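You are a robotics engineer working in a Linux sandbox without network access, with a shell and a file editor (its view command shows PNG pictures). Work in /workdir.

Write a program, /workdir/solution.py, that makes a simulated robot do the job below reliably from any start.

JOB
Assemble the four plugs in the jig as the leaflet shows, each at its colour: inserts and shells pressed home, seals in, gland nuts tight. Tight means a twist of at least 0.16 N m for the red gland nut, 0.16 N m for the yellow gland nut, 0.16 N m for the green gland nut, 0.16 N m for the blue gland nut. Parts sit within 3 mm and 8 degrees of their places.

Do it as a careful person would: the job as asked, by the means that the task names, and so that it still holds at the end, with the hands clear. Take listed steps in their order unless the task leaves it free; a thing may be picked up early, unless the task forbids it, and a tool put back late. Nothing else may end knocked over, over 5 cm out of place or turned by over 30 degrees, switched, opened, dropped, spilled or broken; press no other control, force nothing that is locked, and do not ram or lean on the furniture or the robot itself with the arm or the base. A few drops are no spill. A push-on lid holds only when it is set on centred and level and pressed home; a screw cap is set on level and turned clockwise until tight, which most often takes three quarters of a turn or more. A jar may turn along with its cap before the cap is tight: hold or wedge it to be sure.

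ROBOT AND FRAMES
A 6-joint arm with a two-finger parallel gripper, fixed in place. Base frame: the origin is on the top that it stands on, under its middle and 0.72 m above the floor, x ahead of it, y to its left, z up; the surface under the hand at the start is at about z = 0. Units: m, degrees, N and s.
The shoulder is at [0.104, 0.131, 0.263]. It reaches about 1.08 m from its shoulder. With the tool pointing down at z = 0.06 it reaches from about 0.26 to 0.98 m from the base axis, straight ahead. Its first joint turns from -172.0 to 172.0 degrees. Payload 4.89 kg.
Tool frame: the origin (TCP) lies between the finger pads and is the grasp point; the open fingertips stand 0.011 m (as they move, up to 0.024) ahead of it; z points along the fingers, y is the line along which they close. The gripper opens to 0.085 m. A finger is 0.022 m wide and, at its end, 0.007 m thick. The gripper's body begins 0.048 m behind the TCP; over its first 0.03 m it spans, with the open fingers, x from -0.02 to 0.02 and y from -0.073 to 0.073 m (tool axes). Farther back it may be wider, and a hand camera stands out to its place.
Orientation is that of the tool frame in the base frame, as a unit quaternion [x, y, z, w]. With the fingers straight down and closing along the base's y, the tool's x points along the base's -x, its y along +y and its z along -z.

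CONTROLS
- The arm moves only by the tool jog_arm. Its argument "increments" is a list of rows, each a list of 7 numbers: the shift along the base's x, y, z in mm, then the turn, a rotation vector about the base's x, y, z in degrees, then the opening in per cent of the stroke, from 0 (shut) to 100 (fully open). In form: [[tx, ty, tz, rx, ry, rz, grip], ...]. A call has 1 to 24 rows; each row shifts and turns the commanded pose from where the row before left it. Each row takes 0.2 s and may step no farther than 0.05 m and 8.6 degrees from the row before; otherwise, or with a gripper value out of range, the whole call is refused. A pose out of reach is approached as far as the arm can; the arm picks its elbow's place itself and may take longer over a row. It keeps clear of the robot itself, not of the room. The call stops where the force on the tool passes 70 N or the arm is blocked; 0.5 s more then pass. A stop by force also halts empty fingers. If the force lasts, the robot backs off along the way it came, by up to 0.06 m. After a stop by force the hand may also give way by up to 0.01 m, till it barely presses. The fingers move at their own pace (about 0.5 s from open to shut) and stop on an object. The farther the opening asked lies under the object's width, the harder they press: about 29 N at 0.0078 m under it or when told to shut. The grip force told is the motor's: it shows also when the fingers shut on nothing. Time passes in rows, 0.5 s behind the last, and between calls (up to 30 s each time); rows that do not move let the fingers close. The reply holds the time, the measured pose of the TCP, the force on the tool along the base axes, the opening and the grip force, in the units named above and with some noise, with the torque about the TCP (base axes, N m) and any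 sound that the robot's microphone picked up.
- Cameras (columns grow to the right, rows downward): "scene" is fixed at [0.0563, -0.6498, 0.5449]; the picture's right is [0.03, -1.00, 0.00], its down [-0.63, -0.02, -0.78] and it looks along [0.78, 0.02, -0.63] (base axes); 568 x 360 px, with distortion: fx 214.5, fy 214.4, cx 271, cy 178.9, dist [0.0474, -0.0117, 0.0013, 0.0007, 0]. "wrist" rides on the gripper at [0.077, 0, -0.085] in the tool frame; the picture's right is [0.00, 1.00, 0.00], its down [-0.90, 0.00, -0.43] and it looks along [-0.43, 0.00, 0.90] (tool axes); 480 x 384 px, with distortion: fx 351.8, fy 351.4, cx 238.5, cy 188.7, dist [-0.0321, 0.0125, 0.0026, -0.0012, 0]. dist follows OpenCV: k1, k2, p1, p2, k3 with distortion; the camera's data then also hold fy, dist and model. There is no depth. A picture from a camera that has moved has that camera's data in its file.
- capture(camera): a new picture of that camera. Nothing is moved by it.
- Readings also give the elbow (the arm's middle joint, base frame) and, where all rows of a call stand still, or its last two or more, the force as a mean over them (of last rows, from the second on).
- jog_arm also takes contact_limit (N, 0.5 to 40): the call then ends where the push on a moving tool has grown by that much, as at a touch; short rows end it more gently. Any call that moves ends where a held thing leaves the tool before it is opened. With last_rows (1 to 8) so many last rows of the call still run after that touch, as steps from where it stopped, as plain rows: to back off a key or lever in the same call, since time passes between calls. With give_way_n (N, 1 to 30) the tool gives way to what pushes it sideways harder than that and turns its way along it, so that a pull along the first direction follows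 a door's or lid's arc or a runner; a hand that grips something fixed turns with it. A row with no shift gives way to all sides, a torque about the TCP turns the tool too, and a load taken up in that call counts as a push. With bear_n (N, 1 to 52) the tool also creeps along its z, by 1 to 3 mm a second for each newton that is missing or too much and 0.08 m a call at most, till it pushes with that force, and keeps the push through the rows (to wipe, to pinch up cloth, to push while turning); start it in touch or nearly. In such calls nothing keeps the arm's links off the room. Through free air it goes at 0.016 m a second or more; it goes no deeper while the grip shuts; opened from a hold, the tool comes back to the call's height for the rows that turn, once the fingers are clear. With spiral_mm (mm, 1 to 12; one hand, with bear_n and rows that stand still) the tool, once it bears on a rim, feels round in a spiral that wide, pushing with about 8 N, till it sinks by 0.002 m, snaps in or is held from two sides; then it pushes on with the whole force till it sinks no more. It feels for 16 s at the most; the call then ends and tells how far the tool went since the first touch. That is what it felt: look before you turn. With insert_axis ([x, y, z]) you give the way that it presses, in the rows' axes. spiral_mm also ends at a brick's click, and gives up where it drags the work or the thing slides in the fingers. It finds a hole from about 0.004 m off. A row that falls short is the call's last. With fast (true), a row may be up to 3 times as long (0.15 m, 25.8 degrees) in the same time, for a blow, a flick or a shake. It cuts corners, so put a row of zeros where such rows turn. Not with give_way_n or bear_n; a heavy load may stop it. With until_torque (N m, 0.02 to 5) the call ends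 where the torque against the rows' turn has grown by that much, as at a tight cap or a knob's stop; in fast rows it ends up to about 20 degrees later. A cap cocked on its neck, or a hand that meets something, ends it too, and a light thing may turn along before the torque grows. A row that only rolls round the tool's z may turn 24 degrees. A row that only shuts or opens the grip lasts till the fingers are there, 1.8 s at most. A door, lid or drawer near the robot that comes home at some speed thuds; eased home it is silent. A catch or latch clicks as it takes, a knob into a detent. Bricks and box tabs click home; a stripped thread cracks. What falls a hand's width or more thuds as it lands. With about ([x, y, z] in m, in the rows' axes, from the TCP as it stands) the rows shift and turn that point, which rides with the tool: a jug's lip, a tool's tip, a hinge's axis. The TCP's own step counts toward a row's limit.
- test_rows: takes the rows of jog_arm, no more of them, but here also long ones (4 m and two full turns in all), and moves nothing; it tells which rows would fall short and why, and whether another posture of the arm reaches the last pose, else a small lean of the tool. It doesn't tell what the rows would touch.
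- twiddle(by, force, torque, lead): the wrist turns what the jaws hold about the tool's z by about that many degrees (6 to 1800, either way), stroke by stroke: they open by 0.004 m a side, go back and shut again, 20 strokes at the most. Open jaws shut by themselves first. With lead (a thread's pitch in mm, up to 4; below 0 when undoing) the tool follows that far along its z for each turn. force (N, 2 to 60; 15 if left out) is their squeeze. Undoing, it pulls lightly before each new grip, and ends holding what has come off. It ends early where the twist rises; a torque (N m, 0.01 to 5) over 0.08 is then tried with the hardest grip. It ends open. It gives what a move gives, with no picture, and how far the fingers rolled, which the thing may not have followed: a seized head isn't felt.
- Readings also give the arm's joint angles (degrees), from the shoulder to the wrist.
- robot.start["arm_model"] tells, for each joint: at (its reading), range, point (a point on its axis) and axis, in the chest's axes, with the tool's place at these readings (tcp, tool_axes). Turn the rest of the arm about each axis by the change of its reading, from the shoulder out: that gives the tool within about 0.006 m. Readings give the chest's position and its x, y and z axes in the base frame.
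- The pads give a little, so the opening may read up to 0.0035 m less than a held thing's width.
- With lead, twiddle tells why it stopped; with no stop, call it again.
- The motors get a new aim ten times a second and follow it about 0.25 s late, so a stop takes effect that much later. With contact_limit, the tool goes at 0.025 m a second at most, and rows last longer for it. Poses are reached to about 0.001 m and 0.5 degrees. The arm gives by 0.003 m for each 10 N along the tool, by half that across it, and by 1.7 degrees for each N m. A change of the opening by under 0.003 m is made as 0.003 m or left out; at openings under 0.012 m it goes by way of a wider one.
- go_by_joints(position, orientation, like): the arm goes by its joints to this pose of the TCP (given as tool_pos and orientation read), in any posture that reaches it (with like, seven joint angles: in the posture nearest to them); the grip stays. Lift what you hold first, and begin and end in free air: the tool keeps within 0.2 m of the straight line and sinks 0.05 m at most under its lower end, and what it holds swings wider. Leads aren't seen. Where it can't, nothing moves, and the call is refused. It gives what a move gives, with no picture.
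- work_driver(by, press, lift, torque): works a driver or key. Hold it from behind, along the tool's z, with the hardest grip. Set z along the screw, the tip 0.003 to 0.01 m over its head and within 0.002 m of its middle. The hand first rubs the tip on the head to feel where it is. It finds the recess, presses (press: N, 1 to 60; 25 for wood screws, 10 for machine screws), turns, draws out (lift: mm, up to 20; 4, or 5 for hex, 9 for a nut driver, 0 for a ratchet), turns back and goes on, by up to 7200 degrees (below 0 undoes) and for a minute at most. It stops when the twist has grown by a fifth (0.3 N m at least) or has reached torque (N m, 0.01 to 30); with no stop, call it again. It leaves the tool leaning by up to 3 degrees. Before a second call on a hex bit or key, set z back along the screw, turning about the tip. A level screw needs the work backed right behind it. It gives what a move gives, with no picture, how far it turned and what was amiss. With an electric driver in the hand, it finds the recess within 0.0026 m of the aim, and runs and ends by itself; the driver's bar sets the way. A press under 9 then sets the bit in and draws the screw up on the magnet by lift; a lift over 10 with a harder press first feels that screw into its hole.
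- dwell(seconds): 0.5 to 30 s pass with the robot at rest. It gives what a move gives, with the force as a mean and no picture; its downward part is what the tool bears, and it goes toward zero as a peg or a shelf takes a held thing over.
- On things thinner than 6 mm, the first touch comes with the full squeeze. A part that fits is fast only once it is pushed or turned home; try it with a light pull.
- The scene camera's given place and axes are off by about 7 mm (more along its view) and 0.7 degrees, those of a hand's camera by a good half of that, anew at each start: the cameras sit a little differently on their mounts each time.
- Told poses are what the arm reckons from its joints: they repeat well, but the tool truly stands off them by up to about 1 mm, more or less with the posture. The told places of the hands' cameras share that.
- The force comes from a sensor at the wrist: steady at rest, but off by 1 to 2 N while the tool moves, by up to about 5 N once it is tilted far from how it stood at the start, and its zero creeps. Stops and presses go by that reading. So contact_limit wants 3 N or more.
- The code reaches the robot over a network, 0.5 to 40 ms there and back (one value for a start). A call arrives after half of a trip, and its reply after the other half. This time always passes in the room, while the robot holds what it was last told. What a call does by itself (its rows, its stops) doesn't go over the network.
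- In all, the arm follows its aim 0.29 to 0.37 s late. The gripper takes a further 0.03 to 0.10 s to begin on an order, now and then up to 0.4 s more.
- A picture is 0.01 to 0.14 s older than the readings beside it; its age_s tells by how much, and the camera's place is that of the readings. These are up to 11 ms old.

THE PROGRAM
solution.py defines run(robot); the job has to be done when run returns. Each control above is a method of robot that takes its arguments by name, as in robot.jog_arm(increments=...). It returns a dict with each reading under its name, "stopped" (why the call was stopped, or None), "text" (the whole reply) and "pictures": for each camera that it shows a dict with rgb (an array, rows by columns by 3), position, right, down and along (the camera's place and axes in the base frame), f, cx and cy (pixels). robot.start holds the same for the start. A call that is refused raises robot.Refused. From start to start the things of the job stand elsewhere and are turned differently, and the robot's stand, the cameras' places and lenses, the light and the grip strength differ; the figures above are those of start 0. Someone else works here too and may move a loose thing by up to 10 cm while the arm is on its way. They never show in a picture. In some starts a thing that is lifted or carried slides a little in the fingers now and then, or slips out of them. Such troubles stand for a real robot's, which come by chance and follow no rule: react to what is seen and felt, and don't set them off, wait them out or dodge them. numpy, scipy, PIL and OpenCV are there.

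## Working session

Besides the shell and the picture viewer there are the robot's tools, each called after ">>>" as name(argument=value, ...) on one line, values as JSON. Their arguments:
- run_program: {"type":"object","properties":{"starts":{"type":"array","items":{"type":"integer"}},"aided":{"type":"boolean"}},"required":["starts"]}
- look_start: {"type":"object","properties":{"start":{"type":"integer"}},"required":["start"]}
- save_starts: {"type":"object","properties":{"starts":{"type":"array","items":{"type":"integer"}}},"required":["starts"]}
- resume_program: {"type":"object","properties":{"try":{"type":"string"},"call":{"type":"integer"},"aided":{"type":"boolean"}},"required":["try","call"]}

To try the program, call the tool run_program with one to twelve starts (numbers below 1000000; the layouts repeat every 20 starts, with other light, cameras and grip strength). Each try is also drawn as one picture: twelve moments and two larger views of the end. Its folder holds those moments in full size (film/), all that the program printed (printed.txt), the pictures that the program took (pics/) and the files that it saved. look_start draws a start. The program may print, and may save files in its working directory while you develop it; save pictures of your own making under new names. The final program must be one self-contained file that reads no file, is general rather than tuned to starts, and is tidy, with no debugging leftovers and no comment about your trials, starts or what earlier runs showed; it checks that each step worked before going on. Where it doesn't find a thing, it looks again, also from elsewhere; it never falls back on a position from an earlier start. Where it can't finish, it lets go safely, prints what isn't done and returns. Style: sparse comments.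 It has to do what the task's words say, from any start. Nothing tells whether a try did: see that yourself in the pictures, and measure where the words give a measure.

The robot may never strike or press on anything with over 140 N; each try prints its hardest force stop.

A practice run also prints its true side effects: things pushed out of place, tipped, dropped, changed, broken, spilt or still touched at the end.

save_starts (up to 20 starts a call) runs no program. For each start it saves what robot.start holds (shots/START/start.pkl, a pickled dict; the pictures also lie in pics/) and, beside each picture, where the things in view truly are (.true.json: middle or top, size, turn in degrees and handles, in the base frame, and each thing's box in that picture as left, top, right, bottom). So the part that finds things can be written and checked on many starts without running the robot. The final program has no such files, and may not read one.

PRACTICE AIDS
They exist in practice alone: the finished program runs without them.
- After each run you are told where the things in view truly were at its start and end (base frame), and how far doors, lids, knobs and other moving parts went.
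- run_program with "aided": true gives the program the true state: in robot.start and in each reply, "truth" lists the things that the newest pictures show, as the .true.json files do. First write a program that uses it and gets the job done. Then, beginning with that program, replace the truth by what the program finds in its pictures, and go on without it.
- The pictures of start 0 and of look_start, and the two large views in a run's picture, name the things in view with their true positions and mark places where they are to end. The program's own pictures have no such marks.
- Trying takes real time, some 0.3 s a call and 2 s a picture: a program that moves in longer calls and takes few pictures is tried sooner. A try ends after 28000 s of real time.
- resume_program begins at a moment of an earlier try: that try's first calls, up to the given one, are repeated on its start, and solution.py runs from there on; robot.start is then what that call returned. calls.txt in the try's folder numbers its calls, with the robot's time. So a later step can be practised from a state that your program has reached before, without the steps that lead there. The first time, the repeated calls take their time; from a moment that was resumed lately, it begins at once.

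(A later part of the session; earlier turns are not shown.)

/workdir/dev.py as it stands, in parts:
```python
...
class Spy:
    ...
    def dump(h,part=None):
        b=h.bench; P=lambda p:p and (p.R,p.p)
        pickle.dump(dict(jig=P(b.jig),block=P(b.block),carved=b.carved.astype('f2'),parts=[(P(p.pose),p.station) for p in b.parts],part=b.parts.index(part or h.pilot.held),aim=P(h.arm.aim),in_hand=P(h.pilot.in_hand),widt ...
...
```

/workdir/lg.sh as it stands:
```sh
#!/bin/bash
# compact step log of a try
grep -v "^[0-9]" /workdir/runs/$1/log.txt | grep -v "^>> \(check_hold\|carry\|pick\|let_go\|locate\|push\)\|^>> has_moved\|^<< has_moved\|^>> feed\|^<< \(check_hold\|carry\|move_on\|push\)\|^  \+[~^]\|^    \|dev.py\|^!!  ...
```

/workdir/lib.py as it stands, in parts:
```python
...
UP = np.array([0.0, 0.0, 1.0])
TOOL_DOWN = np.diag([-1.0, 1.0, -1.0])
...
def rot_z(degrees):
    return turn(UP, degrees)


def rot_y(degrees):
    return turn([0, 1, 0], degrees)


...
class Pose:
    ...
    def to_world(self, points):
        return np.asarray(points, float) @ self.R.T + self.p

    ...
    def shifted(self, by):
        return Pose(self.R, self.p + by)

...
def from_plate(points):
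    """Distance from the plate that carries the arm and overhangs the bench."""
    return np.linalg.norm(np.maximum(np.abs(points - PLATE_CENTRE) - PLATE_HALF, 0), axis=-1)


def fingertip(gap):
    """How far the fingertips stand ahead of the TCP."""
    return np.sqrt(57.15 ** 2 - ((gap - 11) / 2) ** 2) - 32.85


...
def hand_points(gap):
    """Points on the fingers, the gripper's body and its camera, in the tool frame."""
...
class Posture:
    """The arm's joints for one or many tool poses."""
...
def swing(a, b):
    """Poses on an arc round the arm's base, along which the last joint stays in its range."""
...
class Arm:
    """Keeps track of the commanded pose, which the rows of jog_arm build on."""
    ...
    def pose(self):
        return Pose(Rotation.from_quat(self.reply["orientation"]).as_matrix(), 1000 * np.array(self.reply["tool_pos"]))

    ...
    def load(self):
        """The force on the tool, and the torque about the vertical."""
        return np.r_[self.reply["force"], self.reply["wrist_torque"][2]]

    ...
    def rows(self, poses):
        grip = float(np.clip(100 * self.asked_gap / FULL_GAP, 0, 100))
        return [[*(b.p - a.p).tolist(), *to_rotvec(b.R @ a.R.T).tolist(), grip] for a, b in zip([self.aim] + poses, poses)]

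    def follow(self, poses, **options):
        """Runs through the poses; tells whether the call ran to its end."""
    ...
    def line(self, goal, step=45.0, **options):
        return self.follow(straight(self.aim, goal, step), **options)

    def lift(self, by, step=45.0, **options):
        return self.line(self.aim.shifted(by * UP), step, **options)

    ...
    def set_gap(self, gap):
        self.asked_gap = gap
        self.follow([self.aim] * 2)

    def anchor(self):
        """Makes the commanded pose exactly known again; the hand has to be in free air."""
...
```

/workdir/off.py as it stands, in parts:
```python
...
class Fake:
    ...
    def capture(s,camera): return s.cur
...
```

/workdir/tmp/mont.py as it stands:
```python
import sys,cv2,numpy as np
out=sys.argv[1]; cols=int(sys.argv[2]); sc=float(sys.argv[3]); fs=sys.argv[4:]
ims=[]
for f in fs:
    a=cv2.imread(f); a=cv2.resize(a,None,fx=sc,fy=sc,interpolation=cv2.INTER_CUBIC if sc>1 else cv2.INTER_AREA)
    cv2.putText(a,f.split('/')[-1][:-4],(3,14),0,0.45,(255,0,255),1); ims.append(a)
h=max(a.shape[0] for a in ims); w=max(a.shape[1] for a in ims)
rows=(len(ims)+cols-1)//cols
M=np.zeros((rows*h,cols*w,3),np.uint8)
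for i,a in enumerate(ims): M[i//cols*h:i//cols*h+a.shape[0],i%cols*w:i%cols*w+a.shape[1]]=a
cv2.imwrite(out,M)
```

>>> resume_program(try="020_start12", call=95, aided=true)

```text
start 12: the program ran to its end; ended at 198 s after 80 calls; force stops 0; side effects: none; picture: runs/021_start12/film.png
truly, at the start (base frame, m): cord seal middle [0.311, -0.774, 0.009], turned -173.0 degrees; cord seal middle [0.385, -0.721, 0.009], turned -152.0 degrees; cord seal middle [0.422, -0.782, 0.009], turned -56.0 degrees; cord seal middle [0.292, -0.982, 0.009], turned 34.0 degrees; red pin insert middle [0.274, -0.223, 0.027], turned -89.0 degrees; red plug shell middle [0.16, -0.811, 0.022], turned -54.0 degrees; red gland nut middle [0.318, -0.357, 0.011], turned -61.0 degrees; yellow pin insert middle [0.208, -0.202, 0.028], turned 94.0 degrees; yellow plug shell middle [0.254, -0.93, 0.022], turned -116.0 degrees; yellow gland nut middle [0.405, -0.425, 0.011], turned -88.0 degrees; green pin insert middle [0.274, -0.289, 0.027], turned -89.0 degrees; green plug shell middle [0.163, -0.714, 0.022], turned -36.0 degrees; green gland nut middle [0.416, -0.338, 0.011], turned -100.0 degrees; blue pin insert middle [0.229, -0.37, 0.022], turned 47.0 degrees; blue plug shell middle [0.335, -0.825, 0.022], turned -85.0 degrees; blue gland nut middle [0.508, -0.293, 0.011], turned 88.0 degrees
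truly, at the end (base frame, m): cord seal middle [0.311, -0.774, 0.009], turned -173.0 degrees; cord seal middle [0.385, -0.721, 0.009], turned -152.0 degrees; cord seal middle [0.422, -0.782, 0.009], turned -56.0 degrees; cord seal middle [0.292, -0.982, 0.009], turned 34.0 degrees; red pin insert middle [0.26, -0.459, 0.029], turned -90.0 degrees; red plug shell middle [0.16, -0.811, 0.022], turned -54.0 degrees; red gland nut middle [0.318, -0.357, 0.011], turned -61.0 degrees; yellow pin insert middle [0.239, -0.203, 0.028], turned 94.0 degrees; yellow plug shell middle [0.254, -0.93, 0.022], turned -116.0 degrees; yellow gland nut middle [0.405, -0.425, 0.011], turned -88.0 degrees; green pin insert middle [0.306, -0.289, 0.027], turned -89.0 degrees; green plug shell middle [0.163, -0.714, 0.022], turned -36.0 degrees; green gland nut middle [0.416, -0.338, 0.011], turned -100.0 degrees; blue pin insert middle [0.229, -0.37, 0.022], turned 47.0 degrees; blue plug shell middle [0.335, -0.825, 0.022], turned -85.0 degrees; blue gland nut middle [0.508, -0.293, 0.011], turned 88.0 degrees
dragged [ 239. -203.   28.] 94.0 0 load [-0.3 -0.6  1.1 -0.1] T [0.03, -0.12, -0.07] gap 46.7
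touch at 26.79820308381767
gripped [ 239. -203.   28.] 94.0 0 load [ 0.3 -0.1 -0.3 -0. ] T [0.03, 0.01, -0.01] gap 27.5
th 5 [ 239. -203.   28.] 94.0 0 load [ 0.4  0.  -0.1  0. ] T [0.0, 0.05, 0.0] gap 27.5
th 15 [ 239. -203.   28.] 94.0 0 load [0.4 0.4 0.3 0. ] T [-0.07, 0.05, 0.01] gap 27.5
th 25 [ 239. -203.   28.] 94.0 0 load [ 0.7 -0.8  1.9  0. ] T [-0.04, 0.08, 0.02] gap 27.5
th 35 [ 239. -203.   28.] 94.0 0 load [ 1.1 -1.6  2.4  0.1] T [-0.05, 0.09, 0.07] gap 27.5
th 45 [ 239. -203.   28.] 94.0 0 load [ 1.3 -2.4  2.6  0.1] T [-0.05, 0.08, 0.08] gap 27.5
after [ 239. -203.   28.] 94.0 0 load [ 0.  -0.3  0.3 -0. ] T [0.03, -0.01, -0.01] gap 45.6
touch at 26.49820308381767
gripped [ 239. -203.   28.] 94.0 0 load [ 0.1  0.3  0.2 -0. ] T [-0.05, 0.0, -0.02] gap 27.5
th 5 [ 239. -203.   28.] 94.0 0 load [ 0.1 -0.2  0.2 -0. ] T [0.03, -0.01, -0.02] gap 27.5
th 15 [ 239. -203.   28.] 94.0 0 load [ 0.2 -0.1  0.7 -0. ] T [-0.03, 0.02, -0.01] gap 27.5
th 25 [ 239. -203.   28.] 94.0 0 load [ 0.7 -0.9  1.6  0. ] T [-0.01, 0.08, 0.01] gap 27.5
th 35 [ 239. -203.   28.] 94.0 0 load [ 0.7 -1.9  2.4  0. ] T [0.0, 0.05, 0.01] gap 27.5
th 45 [ 239. -203.   28.] 94.0 0 load [ 1.1 -2.5  2.6  0.1] T [-0.05, 0.07, 0.06] gap 27.5
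after [ 239. -203.   28.] 94.0 0 load [ 0.1  0.1  0.1 -0. ] T [-0.01, -0.01, -0.03] gap 45.6
touch at 27.09820308381768
gripped [ 239. -203.   28.] 94.0 0 load [-0.1  0.2  0.1 -0. ] T [-0.02, -0.05, -0.02] gap 27.5
th 5 [ 239. -203.   28.] 94.0 0 load [ 0.1 -0.2  0.6 -0. ] T [0.02, -0.01, -0.02] gap 27.5
th 15 [ 239. -203.   28.] 94.0 0 load [ 0.8 -0.4  0.5  0. ] T [0.02, 0.09, 0.0] gap 27.5
th 25 [ 239. -203.   28.] 94.0 0 load [ 0.6 -1.6  1.   0. ] T [0.13, 0.07, 0.01] gap 27.5
th 35 [ 239. -203.   28.] 94.0 0 load [ 1.  -1.6  2.   0. ] T [-0.02, 0.09, 0.04] gap 27.5
th 45 [ 239. -203.   28.] 94.0 0 load [ 1.2 -2.5  2.7  0.1] T [-0.05, 0.1, 0.08] gap 27.5
after [ 239. -203.   28.] 94.0 0 load [ 0.  -0.2  0.  -0. ] T [0.03, -0.02, -0.02] gap 45.6
```

```bash
cd /workdir/runs/021_start12; head -14 log.txt | cut -c1-230; python3 ../../tmp/mont.py ../../tmp/m.png 4 0.8 $(ls e_*.jpg | head -4)
```

```text
1 capture 
2 t=133 jog 5  [ 240.  -203.4   58.1] F [-1.3, -0.8, 1.2] T [-0.03, -0.03, -0.11] gap 30.8 30.2 j6 153.9 
3 t=134 jog 2  [ 240.9 -203.    57.9] F [-0.2, -0.7, 0.9] T [0.02, -0.09, -0.06] gap 46.4 0.1 j6 154.0 
4 t=136 jog 4  [ 240.7 -203.    97.9] F [-0.3, -0.6, 1.1] T [0.03, -0.12, -0.07] gap 46.7 0.1 j6 154.0 
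5 capture 
6 t=140 jog 17  [ 239.2 -206.7   80.8] F [0.2, 0.4, 0.5] T [-0.05, 0.01, 0.01] gap 46.7 0.1 j6 7.6 
7 t=140 go_ 0  [ 238.8 -205.8   81.8] F [0.0, 0.1, 0.5] T [-0.01, -0.04, -0.01] gap 46.7 0.1 j6 7.7 
8 t=142 jog 4 {'contact_limit': 5} [ 238.8 -205.8   73.9] F [-0.4, 0.3, 0.3] T [-0.04, -0.08, 0.0] gap 46.4 0.1 j6 7.7 out of reach, approached as far as the arm can: row 2 (row 2: the arm would meet the robot's body; short by 0.0
9 t=143 jog 3 {'contact_limit': 3} [ 238.8 -205.8   73.9] F [-0.1, 0.3, 0.3] T [-0.05, -0.03, 0.0] gap 46.4 0.0 j6 7.7 
10 t=144 jog 1  [ 238.4 -205.2  103.9] F [0.5, 0.2, -0.3] T [-0.01, 0.04, -0.02] gap 46.7 0.1 j6 7.6 
11 t=145 jog 2  [ 238.4 -205.2  103.9] F [0.3, -0.1, -0.3] T [0.03, 0.01, -0.01] gap 27.5 0.1 j6 7.6 
12 capture 
13 t=146 jog 1  [ 238.8 -206.8  104.9] F [0.4, 0.0, -0.1] T [0.0, 0.05, 0.0] gap 27.5 0.1 j6 6.7 
14 capture 
```

View /workdir/tmp/m.png

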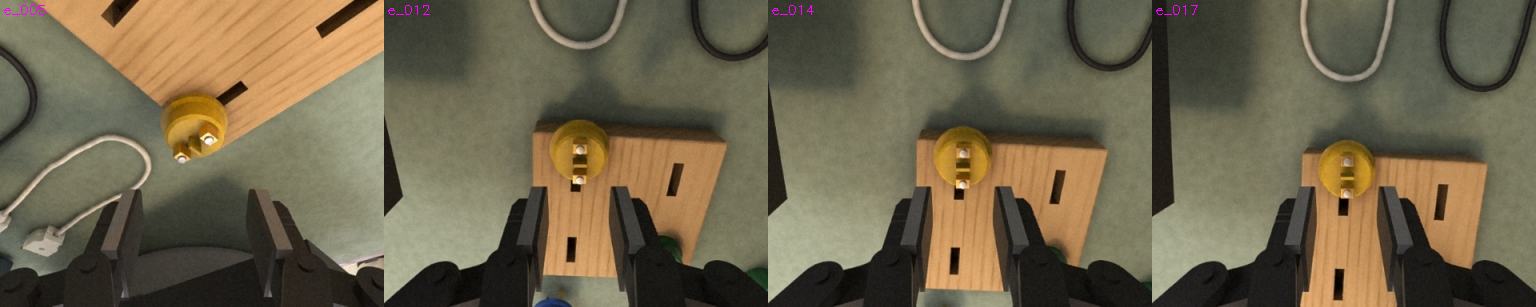

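```bash
cd /workdir; grep -m2 "meet the robot" runs/021_start12/log.txt | cut -c130-500; grep -h "test_rows short" runs/0[12]*/log.txt | cut -c1-230 | awk '{$1="";print}' | sed 's/[0-9.]\+/N/g' | cut -c1-120 | sort | uniq -c | sort -rn | head; cat > solution.py <<'E'
import sys; sys.path.insert(0,'/workdir')
from lib import *
from dev import *
def run(robot):
    spy=Spy(robot); m=pickle.load(open('/workdir/runs/020_start12/meta2.pkl','rb'))
    st=dict(robot.start); st['pictures']=spy.capture(camera='wrist')['pictures']; spy.start=st
    arm=Arm(spy); arm.set_gap(46); arm.lift(80,10)
    out=[]
    for shift in([0,0,0],[32,0,0],[0,-32,0],[25,-25,0]):
        rim=np.array([208,-202.5,27.4])+shift; print('shift',shift)
        for th in(0,15,30,45):
            row=''
            for phi in range(0,360,15):
                R=rot_z(94+180+phi)@TOOL_DOWN@rot_y(th); tool=Pose(R,rim-R@[3,0,fingertip(37)-3])
                try: way=swing(arm.aim,tool.shifted(80*UP))
                except Trouble: row+='?'; continue
                way=[way[i] for i in np.unique(np.linspace(0,len(way)-1,12).round().astype(int))]+[tool]
                r=robot.test_rows(increments=arm.rows(way)); ok='would fall short' not in r
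                d=from_plate(tool.to_world(hand_points(46))).min(); P=Posture(R,tool.p)
                out.append((R,tool.p,ok,str(r.get('would fall short'))))
                row+=f" {'+' if ok else '-'}{d:2.0f}{'' if P.in_reach else '*'}"
            print(th,row)
    pickle.dump(out,open('plate.pkl','wb'))
E
```

```text
ch, approached as far as the arm can: row 2 (row 2: the arm would meet the robot's body; short by 0.007 m and 0.0 degrees)
, approached as far as the arm can: row 2 (row 2: the arm would meet the robot's body; short by 0.007 m and 0.0 degrees)
    219  test_rows short: row N, N (row N: the arm would meet the robot's body; short by N m and N degrees; no clear posture rea
    213  test_rows short: row N, N, N (row N: the arm would meet the robot's body; short by N m and N degrees; no clear posture 
    185  test_rows short: row N (row N: the arm would meet the robot's body; short by N m and N degrees; no clear posture reache
    170  test_rows short: row N, N, N, N (row N: the arm would meet the robot's body; short by N m and N degrees; no clear postu
    126  test_rows short: row N, N, N, N, N, N (row N: the arm would meet the robot's body; short by N m and N degrees; no clear
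    112  test_rows short: row N, N, N, N, N, N, N, N (row N: the arm would meet the robot's body; short by N m and N degrees; no
    106  test_rows short: row N, N, N, N, N (row N: the arm would meet the robot's body; short by N m and N degrees; no clear po
     89  test_rows short: row N, N, N, N, N, N, N (row N: the arm would meet the robot's body; short by N m and N degrees; no cl
     48  test_rows short: row N, N, N, N, N, N, N, N, N, N, N (row N: the arm would meet the robot's body; short by N m and N de
     41  test_rows short: row N, N, N, N, N, N, N, N, N (row N: the arm would meet the robot's body; short by N m and N degrees;
```

>>> resume_program(try="020_start12", call=95, aided=true)

```text
start 12: the program ran to its end; ended at 146 s after 387 calls; force stops 0; side effects: none; picture: runs/022_start12/film.png
truly, at the start (base frame, m): cord seal middle [0.311, -0.774, 0.009], turned -173.0 degrees; cord seal middle [0.385, -0.721, 0.009], turned -152.0 degrees; cord seal middle [0.422, -0.782, 0.009], turned -56.0 degrees; cord seal middle [0.292, -0.982, 0.009], turned 34.0 degrees; red pin insert middle [0.274, -0.223, 0.027], turned -89.0 degrees; red plug shell middle [0.16, -0.811, 0.022], turned -54.0 degrees; red gland nut middle [0.318, -0.357, 0.011], turned -61.0 degrees; yellow pin insert middle [0.208, -0.202, 0.028], turned 94.0 degrees; yellow plug shell middle [0.254, -0.93, 0.022], turned -116.0 degrees; yellow gland nut middle [0.405, -0.425, 0.011], turned -88.0 degrees; green pin insert middle [0.274, -0.289, 0.027], turned -89.0 degrees; green plug shell middle [0.163, -0.714, 0.022], turned -36.0 degrees; green gland nut middle [0.416, -0.338, 0.011], turned -100.0 degrees; blue pin insert middle [0.229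, -0.37, 0.022], turned 47.0 degrees; blue plug shell middle [0.335, -0.825, 0.022], turned -85.0 degrees; blue gland nut middle [0.508, -0.293, 0.011], turned 88.0 degrees
truly, at the end (base frame, m): cord seal middle [0.311, -0.774, 0.009], turned -173.0 degrees; cord seal middle [0.385, -0.721, 0.009], turned -152.0 degrees; cord seal middle [0.422, -0.782, 0.009], turned -56.0 degrees; cord seal middle [0.292, -0.982, 0.009], turned 34.0 degrees; red pin insert middle [0.26, -0.459, 0.029], turned -90.0 degrees; red plug shell middle [0.16, -0.811, 0.022], turned -54.0 degrees; red gland nut middle [0.318, -0.357, 0.011], turned -61.0 degrees; yellow pin insert middle [0.208, -0.202, 0.028], turned 94.0 degrees; yellow plug shell middle [0.254, -0.93, 0.022], turned -116.0 degrees; yellow gland nut middle [0.405, -0.425, 0.011], turned -88.0 degrees; green pin insert middle [0.274, -0.288, 0.027], turned -89.0 degrees; green plug shell middle [0.163, -0.714, 0.022], turned -36.0 degrees; green gland nut middle [0.416, -0.338, 0.011], turned -100.0 degrees; blue pin insert middle [0.229, -0.37, 0.022], turned 47.0 degrees; blue plug shell middle [0.335, -0.825, 0.022], turned -85.0 degrees; blue gland nut middle [0.508, -0.293, 0.011], turned 88.0 degrees
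shift [0, 0, 0]
0  - 0* - 0* - 4* - 7* - 7* - 7* - 7* - 7* - 7* - 0* - 0* - 0* - 0* - 0* - 0* - 7* - 7* - 7* - 7* - 7* - 2* - 0* - 0* - 0*
15  - 0 + 5 +18 +20 +23 +25 +25 -21* -20* -12* - 2* - 0* - 0* - 0* - 0* - 0* - 0* - 0* - 0* - 0* - 0* - 0* - 0 - 0
30  + 3 +15 +28 +35 +40 +43 +44 +39 +34 -22* -11* - 0* - 0* - 0* - 0* - 0* - 0* - 0* - 0* - 0* - 0 - 0 - 0 - 0
45  +11 +25 +38 +46 +52 +57 +59 +53 +43 -29* -17* - 3* - 0* - 0* - 0* - 0* - 0* - 0* - 0* - 0* - 0* - 0* - 0 + 0
shift [32, 0, 0]
0  -25* -12* - 7* - 7* - 7* - 7* - 7* - 7* - 7* -15* -25* -24* -24* -22* -24* -23* -19* -20* -22* -19* -20* -26* -22* -23*
15  +27 +32 +31 +29 +30 +32 +32 +31 +29 -30* -34* -28* -21* -13* -10* - 6* - 0* - 0* - 0* - 0* -13* +10 +11 +21
30  +31 +43 +49 +51 +54 +60 +60 +55 +52 +50* -43* -31* -20* - 6* - 0* - 0* - 0* - 0* - 0* - 0* + 0 - 0 +10 +21
45  +38 +49 +63 +72 +77 +84 +86 +79 +74 +61 -49* -35* -19* - 2* - 0* - 0* - 0* - 0* - 0* - 0* - 0* - 0 + 9 +25
shift [0, -32, 0]
0  + 5* + 7* + 7* + 7* + 7* + 7* + 7* - 7* - 7* - 0* - 2* - 0* - 0* -12* - 7* - 7* - 7* - 7* - 7* -13* - 2* - 0* - 0* - 0*
15  +20 +20 +24 +25 +26 +26 +25 +21 +20* -12* - 2* - 0* - 0* - 0* - 0* - 0* - 0* - 0* - 0* - 0* - 0 - 0 - 0 + 7
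30  +29 +36 +42 +44 +48 +48 +44 +39 +34 -22* -11* - 0* - 0* - 0* - 0* - 0* - 0* - 0* - 0* - 0* - 0 - 0 + 5 +17
45  +40 +47 +53 +59 +64 +64 +59 +53 +43 +29* -17* - 3* - 0* - 0* - 0* - 0* - 0* - 0* - 0* - 0* - 0* + 1 +13 +27
shift [25, -25, 0]
0  +19 + 8 + 7 + 7 + 7 + 7 + 7 + 7 +10 +23* +19* +21* +18* +18* +24* +16* +14* +18* +15* +15* +27 +20 +17 +20
15  +27 +31 +27 +28 +31 +31 +31 +28 +27 -30* -27* -22* -14* - 6* - 9* - 0* - 0* - 0* - 0* -11* + 7 + 4 +15 +20
30  +37 +46 +47 +52 +56 +59 +56 +52 +48 +45 -36* -24* -13* - 0* - 0* - 0* - 0* - 0* - 0* - 0* - 0 + 5 +15 +27
45  +45 +60 +66 +72 +78 +84 +80 +73 +68 +54 -42* -28* -12* - 0* - 0* - 0* - 0* - 0* - 0* - 0* - 0* + 7 +21 +32
```

```bash
cd /workdir; cat > solution.py <<'E'
import sys; sys.path.insert(0,'/workdir')
from lib import *
from dev import *
def run(robot):
    spy=Spy(robot); m=pickle.load(open('/workdir/runs/020_start12/meta2.pkl','rb'))
    st=dict(robot.start); st['pictures']=spy.capture(camera='wrist')['pictures']; spy.start=st
    arm=Arm(spy); arm.asked_gap=22
    def truth(tag):
        r=spy.capture(camera='wrist'); t=[t for t in r['truth'] if t['name']=='yellow pin insert'][0]
        cv2.imwrite(f'e_{spy.n:03d}.jpg',r['pictures']['wrist']['rgb'][:,:,::-1])
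        print(tag,np.array(t['centre'])*1000,t['yaw'],t['tilt'],'load',arm.load,'T',arm.reply['wrist_torque'],'gap',round(arm.gap,1)); return t
    arm.set_gap(46); arm.lift(50,10)
    t=truth('start')
    for stroke in range(4):
        c=np.array(t['centre'])*1000; yaw=t['yaw']%180
        rim=c-0.6*UP; h=rim[2]-24.3; t0=15; s,co=np.sin(np.radians(t0)),np.cos(np.radians(t0))
        d=max(1.5,(h-18*s)/co); a=(h-d*co)/s; print('a,d',a,d)
        R0=rot_z(94+180+25)@TOOL_DOWN; R1=R0@rot_y(t0)
        contact=np.array([a-11,0,fingertip(37)-d])
        tool=Pose(R1,rim-R1@contact)
        arm.asked_gap=46
        arm.follow(swing(arm.aim,tool.shifted(40*UP))); arm.anchor()
        arm.line(tool.shifted(2*UP),10,contact_limit=5); arm.line(tool.shifted(-4*UP),2,contact_limit=3)
        print('touch at',arm.pose.p[2]-tool.p[2])
        arm.line(Pose(R1,arm.pose.p+1.0*UP))
        arm.set_gap(28); truth('gripped')
        corner=np.array([-11,0,fingertip(37)]); z0=arm.aim.to_world(corner)[2]; xy=arm.aim.to_world(contact)
        for th in range(20,56,5):
            R=R0@rot_y(th); p=xy-R@contact; p[2]=z0-(R@corner)[2]
            arm.follow([Pose(R,p)])
            if th%10==5: truth(f'th {th}')
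        arm.set_gap(46); arm.lift(40,10); arm.follow(swing(arm.aim,Pose(R1,arm.aim.p+25*UP)))
        t=truth('after')
        if t['centre'][2]>0.045 or t['tilt']>25: break
E
```

```text
(no output)
```

>>> resume_program(try="020_start12", call=95, aided=true)

```text
start 12: the program ran to its end; ended at 218 s after 96 calls; force stops 0; side effects: none; picture: runs/023_start12/film.png
truly, at the start (base frame, m): cord seal middle [0.311, -0.774, 0.009], turned -173.0 degrees; cord seal middle [0.385, -0.721, 0.009], turned -152.0 degrees; cord seal middle [0.422, -0.782, 0.009], turned -56.0 degrees; cord seal middle [0.292, -0.982, 0.009], turned 34.0 degrees; red pin insert middle [0.274, -0.223, 0.027], turned -89.0 degrees; red plug shell middle [0.16, -0.811, 0.022], turned -54.0 degrees; red gland nut middle [0.318, -0.357, 0.011], turned -61.0 degrees; yellow pin insert middle [0.208, -0.202, 0.028], turned 94.0 degrees; yellow plug shell middle [0.254, -0.93, 0.022], turned -116.0 degrees; yellow gland nut middle [0.405, -0.425, 0.011], turned -88.0 degrees; green pin insert middle [0.274, -0.289, 0.027], turned -89.0 degrees; green plug shell middle [0.163, -0.714, 0.022], turned -36.0 degrees; green gland nut middle [0.416, -0.338, 0.011], turned -100.0 degrees; blue pin insert middle [0.229, -0.37, 0.022], turned 47.0 degrees; blue plug shell middle [0.335, -0.825, 0.022], turned -85.0 degrees; blue gland nut middle [0.508, -0.293, 0.011], turned 88.0 degrees
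truly, at the end (base frame, m): cord seal middle [0.311, -0.774, 0.009], turned -173.0 degrees; cord seal middle [0.385, -0.721, 0.009], turned -152.0 degrees; cord seal middle [0.422, -0.782, 0.009], turned -56.0 degrees; cord seal middle [0.292, -0.982, 0.009], turned 34.0 degrees; red pin insert middle [0.26, -0.459, 0.029], turned -90.0 degrees; red plug shell middle [0.16, -0.811, 0.022], turned -54.0 degrees; red gland nut middle [0.318, -0.357, 0.011], turned -61.0 degrees; yellow pin insert middle [0.204, -0.199, 0.028], turned 89.0 degrees; yellow plug shell middle [0.254, -0.93, 0.022], turned -116.0 degrees; yellow gland nut middle [0.405, -0.425, 0.011], turned -88.0 degrees; green pin insert middle [0.269, -0.286, 0.027], turned -90.0 degrees; green plug shell middle [0.163, -0.714, 0.022], turned -36.0 degrees; green gland nut middle [0.416, -0.338, 0.011], turned -100.0 degrees; blue pin insert middle [0.229, -0.37, 0.022], turned 47.0 degrees; blue plug shell middle [0.335, -0.825, 0.022], turned -85.0 degrees; blue gland nut middle [0.508, -0.293, 0.011], turned 88.0 degrees
 94.0 0 load [-0.3 -1.   0.7 -0.1] T [0.08, -0.1, -0.08] gap 46.7
a,d 6.379404034631123 1.5
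touch at -1.5718540232666598
gripped [ 208. -202.   28.] 93.0 1 load [ 0.4 -0.4  1.6 -0.1] T [0.0, 0.01, -0.05] gap 36.7
th 25 [ 207. -202.   28.] 93.0 1 load [ 0.6 -0.7  2.9 -0. ] T [-0.11, 0.0, -0.03] gap 36.7
th 35 [ 207. -202.   28.] 93.0 1 load [ 0.4 -1.8  3.3 -0.1] T [-0.12, 0.0, -0.1] gap 36.5
th 45 [ 207. -201.   28.] 93.0 1 load [ 0.4 -2.8  3.5 -0.1] T [-0.09, -0.12, -0.15] gap 35.9
th 55 [ 206. -201.   28.] 93.0 1 load [ 1.  -3.4  7.3 -0.2] T [-0.19, -0.22, -0.17] gap 35.9
after [ 206. -201.   28.] 93.0 1 load [ 0.1 -0.5  0.9 -0. ] T [0.02, -0.02, -0.02] gap 46.4
a,d 6.379404034631123 1.5
touch at -1.5718540232666598
gripped [ 206. -201.   28.] 93.0 1 load [ 0.3 -0.8  3.5 -0. ] T [0.08, -0.09, -0.04] gap 36.7
th 25 [ 206. -201.   28.] 92.0 1 load [ 0.1 -0.6  2.2 -0.1] T [0.0, -0.07, -0.07] gap 36.7
th 35 [ 205. -201.   28.] 92.0 1 load [ 1.2 -1.   3.5 -0.1] T [-0.09, -0.05, -0.1] gap 36.5
th 45 [ 205. -201.   28.] 92.0 1 load [ 1.4 -1.7  3.7 -0.1] T [-0.18, -0.03, -0.08] gap 36.5
th 55 [ 205. -200.   28.] 92.0 1 load [ 0.5 -2.   5.6 -0.2] T [-0.21, -0.23, -0.16] gap 36.5
after [ 205. -200.   28.] 92.0 1 load [-0.2 -0.5  0.9 -0. ] T [0.01, -0.06, -0.04] gap 45.9
a,d 6.379404034631123 1.5
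touch at -1.4718540232666584
gripped [ 205. -200.   28.] 91.0 1 load [-0.1  0.   1.  -0. ] T [-0.04, -0.06, -0.03] gap 36.7
th 25 [ 205. -200.   28.] 91.0 1 load [ 0.2 -1.2  2.5 -0. ] T [-0.02, -0.05, -0.02] gap 36.7
th 35 [ 205. -200.   28.] 91.0 1 load [ 0.8 -1.1  2.6 -0.1] T [-0.02, -0.03, -0.08] gap 36.5
th 45 [ 205. -200.   28.] 90.0 1 load [ 0.3 -1.4  3.2 -0.1] T [-0.15, -0.05, -0.11] gap 36.5
th 55 [ 205. -200.   28.] 90.0 1 load [ 0.9 -3.2  3.1 -0.2] T [-0.17, -0.12, -0.18] gap 36.5
after [ 205. -199.   28.] 90.0 1 load [-0.1 -0.2  0.6 -0. ] T [0.0, -0.06, -0.03] gap 46.4
a,d 6.379404034631123 1.5
touch at -1.371854023266657
gripped [ 205. -199.   28.] 90.0 1 load [-0.1 -0.6  1.4 -0. ] T [0.05, -0.07, -0.03] gap 36.7
th 25 [ 205. -199.   28.] 89.0 0 load [0.9 0.1 2.4 0. ] T [-0.05, -0.01, 0.01] gap 36.7
th 35 [ 204. -199.   28.] 89.0 0 load [ 0.7 -0.3  3.6 -0.1] T [-0.11, -0.06, -0.05] gap 36.5
th 45 [ 204. -199.   28.] 89.0 0 load [ 0.5 -1.6  3.2 -0.1] T [-0.16, -0.07, -0.1] gap 36.5
th 55 [ 204. -199.   29.] 89.0 0 load [ 0.6 -3.   3.5 -0.2] T [-0.22, -0.18, -0.16] gap 36.5
after [ 204. -199.   28.] 89.0 0 load [ 0.3 -0.8  0.5 -0. ] T [0.07, 0.02, -0.01] gap 45.9
```

```bash
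cd /workdir; cat > solution.py <<'E'
import sys; sys.path.insert(0,'/workdir')
from lib import *
from dev import *
def run(robot):
    spy=Spy(robot); m=pickle.load(open('/workdir/runs/020_start12/meta2.pkl','rb'))
    st=dict(robot.start); st['pictures']=spy.capture(camera='wrist')['pictures']; spy.start=st
    arm=Arm(spy); arm.asked_gap=22
    def truth(tag):
        r=spy.capture(camera='wrist'); t=[t for t in r['truth'] if t['name']=='yellow pin insert'][0]
        cv2.imwrite(f'e_{spy.n:03d}.jpg',r['pictures']['wrist']['rgb'][:,:,::-1])
        print(tag,np.array(t['centre'])*1000,t['yaw'],t['tilt'],'load',arm.load,'T',arm.reply['wrist_torque'],'gap',round(arm.gap,1)); return t
    arm.line(arm.aim.shifted([40,-20,0.5]),8)
    arm.set_gap(46); arm.lift(50,10)
    t=truth('dragged')
    c=np.array(t['centre'])*1000; yaw=t['yaw']%180
    R0=rot_z(yaw+180)@TOOL_DOWN
    rim=c-0.6*UP; d=rim[2]-24
    contact=np.array([3,0,fingertip(37)-d])
    tool=Pose(R0,rim-R0@contact)
    arm.follow(swing(arm.aim,tool.shifted(35*UP))); arm.anchor()
    arm.line(tool.shifted(2*UP),10,contact_limit=5); arm.line(tool.shifted(-4*UP),2,contact_limit=3)
    print('touch at',arm.pose.p[2]-tool.p[2],arm.load)
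    arm.line(Pose(R0,arm.pose.p+0.8*UP))
    arm.set_gap(20); truth('gripped'); print(arm.reply['grasp_force'])
    corner=np.array([-11,0,fingertip(37)]); z0=arm.aim.to_world(corner)[2]; xy=arm.aim.to_world(contact)
    for th in range(5,46,5):
        R=R0@rot_y(th); p=xy-R@contact; p[2]=z0-(R@corner)[2]
        arm.follow([Pose(R,p)])
        if th%10==5: truth(f'th {th}')
    arm.set_gap(46); arm.lift(40,10); arm.follow(swing(arm.aim,Pose(R0,arm.aim.p+15*UP)))
    t=truth('after'); c=np.array(t['centre'])*1000
    arm.set_gap(0); touch=c+(22+fingertip(0))*UP
    arm.line(Pose(R0,touch+10*UP)); arm.lift(-14,2,contact_limit=3); z=arm.pose.p[2]; L=[]
    for k in range(16):
        arm.lift(-0.8); L.append((round(arm.pose.p[2]-z,1),arm.load[2]))
        if arm.load[2]>40: break
    print([(float(a),float(b)) for a,b in L]); truth('pushed')
E
```

```text
(no output)
```

>>> resume_program(try="020_start12", call=95, aided=true)

```text
start 12: the program ran to its end; ended at 178 s after 50 calls; force stops 0; side effects: site yellow insert is still touched; picture: runs/024_start12/film.png
truly, at the start (base frame, m): cord seal middle [0.311, -0.774, 0.009], turned -173.0 degrees; cord seal middle [0.385, -0.721, 0.009], turned -152.0 degrees; cord seal middle [0.422, -0.782, 0.009], turned -56.0 degrees; cord seal middle [0.292, -0.982, 0.009], turned 34.0 degrees; red pin insert middle [0.274, -0.223, 0.027], turned -89.0 degrees; red plug shell middle [0.16, -0.811, 0.022], turned -54.0 degrees; red gland nut middle [0.318, -0.357, 0.011], turned -61.0 degrees; yellow pin insert middle [0.208, -0.202, 0.028], turned 94.0 degrees; yellow plug shell middle [0.254, -0.93, 0.022], turned -116.0 degrees; yellow gland nut middle [0.405, -0.425, 0.011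], turned -88.0 degrees; green pin insert middle [0.274, -0.289, 0.027], turned -89.0 degrees; green plug shell middle [0.163, -0.714, 0.022], turned -36.0 degrees; green gland nut middle [0.416, -0.338, 0.011], turned -100.0 degrees; blue pin insert middle [0.229, -0.37, 0.022], turned 47.0 degrees; blue plug shell middle [0.335, -0.825, 0.022], turned -85.0 degrees; blue gland nut middle [0.508, -0.293, 0.011], turned 88.0 degrees
truly, at the end (base frame, m): cord seal middle [0.311, -0.774, 0.009], turned -173.0 degrees; cord seal middle [0.385, -0.721, 0.009], turned -152.0 degrees; cord seal middle [0.422, -0.782, 0.009], turned -56.0 degrees; cord seal middle [0.292, -0.982, 0.009], turned 34.0 degrees; red pin insert middle [0.26, -0.459, 0.029], turned -90.0 degrees; red plug shell middle [0.16, -0.811, 0.022], turned -54.0 degrees; red gland nut middle [0.318, -0.357, 0.011], turned -61.0 degrees; yellow pin insert middle [0.247, -0.218, 0.027], turned 93.0 degrees; yellow plug shell middle [0.254, -0.93, 0.022], turned -116.0 degrees; yellow gland nut middle [0.405, -0.425, 0.011], turned -88.0 degrees; green pin insert middle [0.314, -0.304, 0.027], turned -88.0 degrees; green plug shell middle [0.163, -0.714, 0.022], turned -36.0 degrees; green gland nut middle [0.416, -0.338, 0.011], turned -100.0 degrees; blue pin insert middle [0.229, -0.37, 0.022], turned 47.0 degrees; blue plug shell middle [0.335, -0.825, 0.022], turned -85.0 degrees; blue gland nut middle [0.508, -0.293, 0.011], turned 88.0 degrees
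dragged [ 248. -222.   28.] 94.0 0 load [-0.1 -0.7  0.9 -0.1] T [0.03, -0.07, -0.07] gap 46.7
touch at -1.1017969161823231 [ 0.   0.3  1.3 -0. ]
gripped [ 247. -222.   28.] 94.0 0 load [-0.3  1.4  5.7 -0. ] T [0.04, 0.08, -0.02] gap 36.7
30.7
th 5 [ 247. -223.   28.] 94.0 0 load [ 0.4 -0.2  1.1  0. ] T [-0.32, 0.06, 0.0] gap 36.7
th 15 [ 247. -221.   28.] 93.0 0 load [ 1.1 -3.1  2.1 -0. ] T [0.05, 0.12, -0.02] gap 30.8
th 25 [ 247. -220.   28.] 93.0 0 load [ 0.7 -1.8  8.4  0. ] T [-0.1, 0.11, 0.01] gap 30.8
th 35 [ 247. -219.   28.] 93.0 0 load [ 1.  -3.6  8.8  0. ] T [-0.25, 0.1, 0.02] gap 30.8
th 45 [ 247. -218.   28.] 93.0 0 load [ 1.3 -4.2  5.8  0.1] T [-0.31, 0.11, 0.11] gap 30.8
after [ 247. -218.   28.] 93.0 0 load [-0.3  0.1 -0.3 -0. ] T [0.0, -0.06, -0.01] gap 45.6
[(-0.1, 3.4), (-0.1, 4.1), (-0.2, 7.7), (-0.2, 9.7), (-0.3, 15.1), (-0.3, 16.6), (-0.4, 17.7), (-0.5, 21.7), (-0.5, 24.4), (-0.5, 24.7), (-0.7, 28.4), (-0.8, 31.0), (-0.8, 30.2), (-0.9, 35.0), (-1.0, 37.2), (-1.3, 41.4)]
pushed [ 247. -218.   27.] 93.0 0 load [-2.2  5.2 41.4 -0. ] T [0.22, -0.07, -0.04] gap 0.0
```

```bash
cd /workdir
for s in 8 13 17; do echo "== $s"; grep -n -B3 -A1 "70 N\|passed\|backed" runs/020_start$s/log.txt | cut -c1-260 | head -14; done
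```

```text
== 8
1183-858 t=1008 jog 1  [ 258.5 -458.9  117. ] F [0.0, 0.5, 4.3] T [0.06, 0.04, 0.01] gap 0.0 27.4 j6 157.3 
1184-859 t=1009 jog 1  [ 258.6 -458.7  116.8] F [-0.3, 0.2, 8.9] T [0.03, 0.02, 0.0] gap 0.0 26.9 j6 157.3 
1185-860 t=1010 jog 1  [ 258.6 -459.7  116.4] F [-0.5, 0.7, 14.3] T [0.11, 0.06, 0.01] gap 0.0 27.0 j6 157.3 
1186:861 t=1011 jog 1  [ 258.4 -459.1  115.7] F [0.2, 0.4, 1.7] T [0.0, -0.02, 0.01] gap 0.0 26.7 j6 157.3 stops so far: 1, the hardest at 70 N / stopped in row 1: the force on the tool passed its limit at 70 N (the readings are from after the stop); the comma
1187:862 t=1012 jog 1  [ 258.4 -459.2  115.6] F [-0.1, 1.2, 5.0] T [0.04, -0.01, 0.0] gap 0.0 27.3 j6 157.3 stops so far: 1, the hardest at 70 N
1188:863 t=1013 jog 1  [ 258.4 -459.3  115.5] F [-0.5, 2.8, 10.4] T [0.07, -0.02, 0.01] gap 0.0 27.2 j6 157.3 stops so far: 1, the hardest at 70 N
1189:864 t=1014 jog 1  [ 258.4 -459.1  115.4] F [-0.4, 1.7, 14.8] T [0.04, 0.03, 0.0] gap 0.0 26.8 j6 157.3 stops so far: 1, the hardest at 70 N
1190:865 t=1015 jog 1  [ 258.2 -459.1  115.3] F [1.9, 2.7, 20.2] T [0.08, -0.02, 0.0] gap 0.0 27.0 j6 157.2 stops so far: 1, the hardest at 70 N
1191:866 t=1016 jog 1  [ 258.4 -459.   115.2] F [-0.4, 1.5, 24.8] T [0.07, 0.04, 0.01] gap 0.0 26.8 j6 157.3 stops so far: 1, the hardest at 70 N
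1192:867 t=1016 jog 1  [ 258.5 -459.1  115.3] F [1.6, 3.1, 32.4] T [0.14, 0.03, 0.0] gap 0.0 26.6 j6 157.2 stops so far: 1, the hardest at 70 N
1193:868 t=1017 jog 2  [ 258.6 -458.9  115.8] F [0.0, -1.1, 3.6] T [-0.06, -0.02, 0.01] gap 0.0 27.1 j6 157.3 stops so far: 1, the hardest at 70 N
1194:869 t=1018 jog 2  [ 258.3 -457.7  136.7] F [0.5, -0.4, -1.2] T [0.04, 0.07, 0.0] gap 0.0 29.4 j6 157.3 stops so far: 1, the hardest at 70 N
1195-<< press 4.76
1196->> tighten call 869
== 13
1569-1143 t=1372 jog 1  [ 260.  -680.5  117.8] F [-0.3, 0.7, 8.4] T [-0.02, -0.06, 0.02] gap 0.0 18.0 j6 155.1 
1570-1144 t=1373 jog 1  [ 260.2 -680.9  117.6] F [-0.4, 0.8, 13.1] T [-0.02, -0.03, 0.01] gap 0.0 18.3 j6 155.2 
1571-1145 t=1374 jog 1  [ 259.7 -681.2  117.6] F [0.3, 0.7, 16.5] T [0.02, 0.09, 0.0] gap 0.0 17.8 j6 155.1 
1572:1146 t=1375 jog 1  [ 260.3 -680.7  116.7] F [-0.2, 1.2, 2.7] T [-0.12, -0.03, 0.0] gap 0.0 18.1 j6 155.2 stops so far: 1, the hardest at 70 N / stopped in row 1: the force on the tool passed its limit at 70 N (the readings are from after the stop); the co
1573:1147 t=1376 jog 1  [ 260.4 -680.8  116.6] F [-0.1, 1.7, 5.4] T [-0.05, 0.01, 0.0] gap 0.0 18.5 j6 155.2 stops so far: 1, the hardest at 70 N
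1574:1148 t=1376 jog 1  [ 260.4 -680.8  116.5] F [-0.3, 3.2, 9.8] T [-0.02, 0.02, 0.0] gap 0.0 17.5 j6 155.2 stops so far: 1, the hardest at 70 N
1575:1149 t=1377 jog 1  [ 260.3 -680.6  116.4] F [0.5, 0.7, 12.9] T [-0.05, -0.05, 0.0] gap 0.0 18.5 j6 155.1 stops so far: 1, the hardest at 70 N
1576:1150 t=1378 jog 1  [ 260.3 -680.6  116.3] F [0.7, 2.3, 19.2] T [-0.04, -0.01, 0.0] gap 0.0 18.1 j6 155.1 stops so far: 1, the hardest at 70 N
1577:1151 t=1379 jog 1  [ 260.3 -680.7  116.2] F [0.6, 3.4, 23.6] T [0.05, 0.0, 0.0] gap 0.0 18.2 j6 155.1 stops so far: 1, the hardest at 70 N
1578:1152 t=1380 jog 1  [ 260.3 -680.6  116.2] F [-0.3, 2.8, 27.0] T [0.01, 0.03, 0.0] gap 0.0 18.0 j6 155.2 stops so far: 1, the hardest at 70 N
1579:1153 t=1381 jog 1  [ 260.3 -680.7  116.1] F [-0.6, 3.7, 31.3] T [0.06, 0.03, -0.01] gap 0.0 18.0 j6 155.2 stops so far: 1, the hardest at 70 N
1580:1154 t=1382 jog 1  [ 260.2 -680.5  116.2] F [0.7, 0.5, 33.1] T [0.07, 0.03, -0.02] gap 0.0 17.7 j6 155.2 stops so far: 1, the hardest at 70 N
1581:1155 t=1383 jog 2  [ 260.3 -680.9  116.5] F [0.2, 1.8, 10.4] T [0.1, 0.05, -0.02] gap 0.0 18.4 j6 155.2 stops so far: 1, the hardest at 70 N
1582:1156 t=1384 jog 2  [ 260.2 -680.7  137.1] F [-1.1, 0.0, -0.5] T [0.0, -0.16, -0.03] gap 0.0 22.8 j6 155.2 stops so far: 1, the hardest at 70 N
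== 17
924-639 t=734 jog 1  [ 579.  -211.5  116.6] F [-0.7, 0.2, 3.6] T [0.01, 0.02, 0.0] gap 0.0 27.9 j6 158.8 
925-640 t=734 jog 1  [ 579.3 -211.8  116.4] F [-1.6, 0.8, 8.8] T [0.03, 0.02, 0.0] gap 0.0 27.8 j6 158.8 
926-641 t=735 jog 1  [ 579.3 -211.8  116.2] F [-1.0, 0.8, 12.9] T [-0.01, 0.06, 0.0] gap 0.0 27.5 j6 158.8 
927:642 t=736 jog 1  [ 578.9 -211.7  115.2] F [-0.5, 0.6, 0.7] T [-0.03, -0.06, 0.0] gap 0.0 27.9 j6 158.8 stops so far: 1, the hardest at 70 N / stopped in row 1: the force on the tool passed its limit at 70 N (the readings are from after the stop); the comma
928:643 t=737 jog 1  [ 579.  -211.7  115.1] F [-1.1, 0.7, 4.2] T [0.01, -0.01, -0.01] gap 0.0 28.3 j6 158.8 stops so far: 1, the hardest at 70 N
929:644 t=738 jog 1  [ 579.  -211.8  115. ] F [-2.7, 1.6, 9.0] T [0.0, -0.02, -0.02] gap 0.0 28.1 j6 158.8 stops so far: 1, the hardest at 70 N
930:645 t=739 jog 1  [ 578.9 -211.7  114.9] F [-1.4, 0.8, 13.3] T [0.01, -0.01, -0.03] gap 0.0 27.9 j6 158.8 stops so far: 1, the hardest at 70 N
931:646 t=740 jog 1  [ 578.9 -211.7  114.8] F [-2.0, 1.4, 18.1] T [0.03, 0.05, -0.01] gap 0.0 27.8 j6 158.8 stops so far: 1, the hardest at 70 N
932:647 t=741 jog 1  [ 578.8 -211.7  114.7] F [-1.8, 1.6, 25.0] T [-0.04, 0.03, -0.02] gap 0.0 27.8 j6 158.8 stops so far: 1, the hardest at 70 N
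933:648 t=742 jog 1  [ 578.8 -211.7  114.7] F [-2.4, 1.9, 29.8] T [0.02, 0.08, -0.01] gap 0.0 27.6 j6 158.8 stops so far: 1, the hardest at 70 N
934:649 t=743 jog 1  [ 578.7 -211.6  114.7] F [-0.9, 0.8, 31.9] T [0.05, 0.06, -0.01] gap 0.0 27.7 j6 158.9 stops so far: 1, the hardest at 70 N
935:650 t=744 jog 2  [ 578.9 -211.8  115.1] F [-1.1, 0.8, 5.1] T [-0.01, 0.0, 0.0] gap 0.0 28.0 j6 158.8 stops so far: 1, the hardest at 70 N
936:651 t=745 jog 2  [ 578.7 -211.4  136.5] F [0.3, 0.1, -1.0] T [0.0, 0.04, -0.01] gap 0.0 29.8 j6 158.8 stops so far: 1, the hardest at 70 N
937-<< press 4.18
```

```bash
cd /workdir; ./lg.sh 020_start12 170 | sed -n '/install gland nut blue/,$p' | head -42; grep "test_rows short" runs/020_start12/log.txt | cut -c1-150
```

```text
>> install gland nut blue call 1753
>> move_on blue gland nut blue call 1753
== located blue gland nut <508.7 -293.2 10.7 tilt 0.8 x@-0> err [ 0.7 -0.2 -0.3] true tilt 0
>> reach blue gland nut . call 1760
<< reach <506.9 -286.9 31.3 tilt 160.7 x@105>
== hover blue gland nut 0.92 err [ 0.7 -0.2 -0.3] true tilt 0
== in hand [ 0.1 -0.  21.2] lean -20.1 [0.79..] err [-0.1 -0.5  0.6] true tilt 0
== in hand [-0.1 -0.1 21.4] lean -20.2 [0.85] err [-0.3  0.2 -0.3] true tilt 1
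>> set_down <40.5 -510.0 10.6 tilt 0.0 x@-90> call 1772
>> move_on blue gland nut blue call 1776
== located blue gland nut <40.3 -509.8 10.6 tilt 0.8 x@0> err [ 0.3  0.2 -0.4] true tilt 0
>> reach blue gland nut . call 1783
<< reach <43.1 -514.9 27.3 tilt 160.7 x@-60>
== hover blue gland nut 0.92 err [ 0.3  0.2 -0.4] true tilt 0
== in hand [-0.4 -0.1 17.6] lean -20.1 [0.75..] err [-0.4  0.1 -0.3] true tilt 0
== in hand [-0.5 -0.2 17.8] lean -20.1 [0.75..] err [-0.1 -0.2 -0.4] true tilt 1
>> set_down <40.5 -510.0 10.6 tilt 0.0 x@0> call 1795
>> move_on blue gland nut blue call 1799
== located blue gland nut <40.4 -511.0 10.5 tilt 1.0 x@0> err [ 0.4  0.  -0.5] true tilt 0
>> reach blue gland nut . call 1806
<< reach <46.0 -509.4 27.2 tilt 161.0 x@15>
== hover blue gland nut 0.93 err [ 0.4  0.  -0.5] true tilt 0
== in hand [-0.  -0.  17.3] lean -19.8 [0.83] err [ 0.3 -0.2 -0.5] true tilt 0
== in hand [-0.2 -0.1 17.5] lean -19.7 [0.84] err [-0.2 -0.8  0.5] true tilt 1
>> set_down <40.5 -510.0 12.6 tilt 0.0 x@0> call 1818
>> move_on blue gland nut blue call 1822
== located blue gland nut <40.3 -510.3 11.0 tilt 0.9 x@0> err [ 0.3 -0.3 -0. ] true tilt 0
>> reach blue gland nut . call 1829
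<< reach <44.4 -514.4 27.7 tilt 160.9 x@-45>
== hover blue gland nut 0.89 err [ 0.3 -0.3 -0. ] true tilt 0
== in hand [-0.5 -0.  17.2] lean -20.0 [0.7..] err [ 0.3 -0.2 -0.1] true tilt 1
== in hand [-0.7 -0.  17.3] lean -19.8 [0.7..] err [ 0.1 -0.1  0. ] true tilt 1
>> set_down <40.5 -510.0 12.6 tilt 0.0 x@0> call 1841
>> move_on blue gland nut blue call 1845
== located blue gland nut <40.3 -510.4 10.7 tilt 0.9 x@0> err [ 0.3 -0.4 -0.3] true tilt 0
>> reach blue gland nut . call 1852
<< reach <45.9 -508.7 27.4 tilt 160.8 x@15>
== hover blue gland nut 0.91 err [ 0.3 -0.4 -0.3] true tilt 0
== in hand [-0.6 -0.  17.2] lean -20.0 [0.84] err [ 0.1 -0.5  0.1] true tilt 0
== in hand [-0.8 -0.1 17.4] lean -19.9 [0.84] err [-0.5 -0.2 -0.3] true tilt 1
>> set_down <40.5 -510.0 12.6 tilt 0.0 x@0> call 1864
!! install could not turn the blue gland nut upright
920 test_rows short: row 20 (row 20: the arm would meet the robot's body; short by 0.008 m and 5.0 degrees; no clear posture reaches the last pose fro
921 test_rows short: row 20 (row 20: the arm would meet the robot's body; short by 0.008 m and 5.0 degrees; no clear posture reaches the last pose fro
922 test_rows short: row 20 (row 20: the arm would meet the robot's body; short by 0.008 m and 6.0 degrees; no clear posture reaches the last pose fro
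1353 test_rows short: row 24 (row 24: the arm would meet the robot's body; short by 0.006 m and 6.0 degrees; no clear posture reaches the last pose fr
1354 test_rows short: row 24 (row 24: the arm would meet the robot's body; short by 0.006 m and 6.0 degrees; no clear posture reaches the last pose fr
1355 test_rows short: row 23, 24 (row 23: the arm would meet the robot's body; short by 0.005 m and 5.0 degrees; no clear posture reaches the last pos
```

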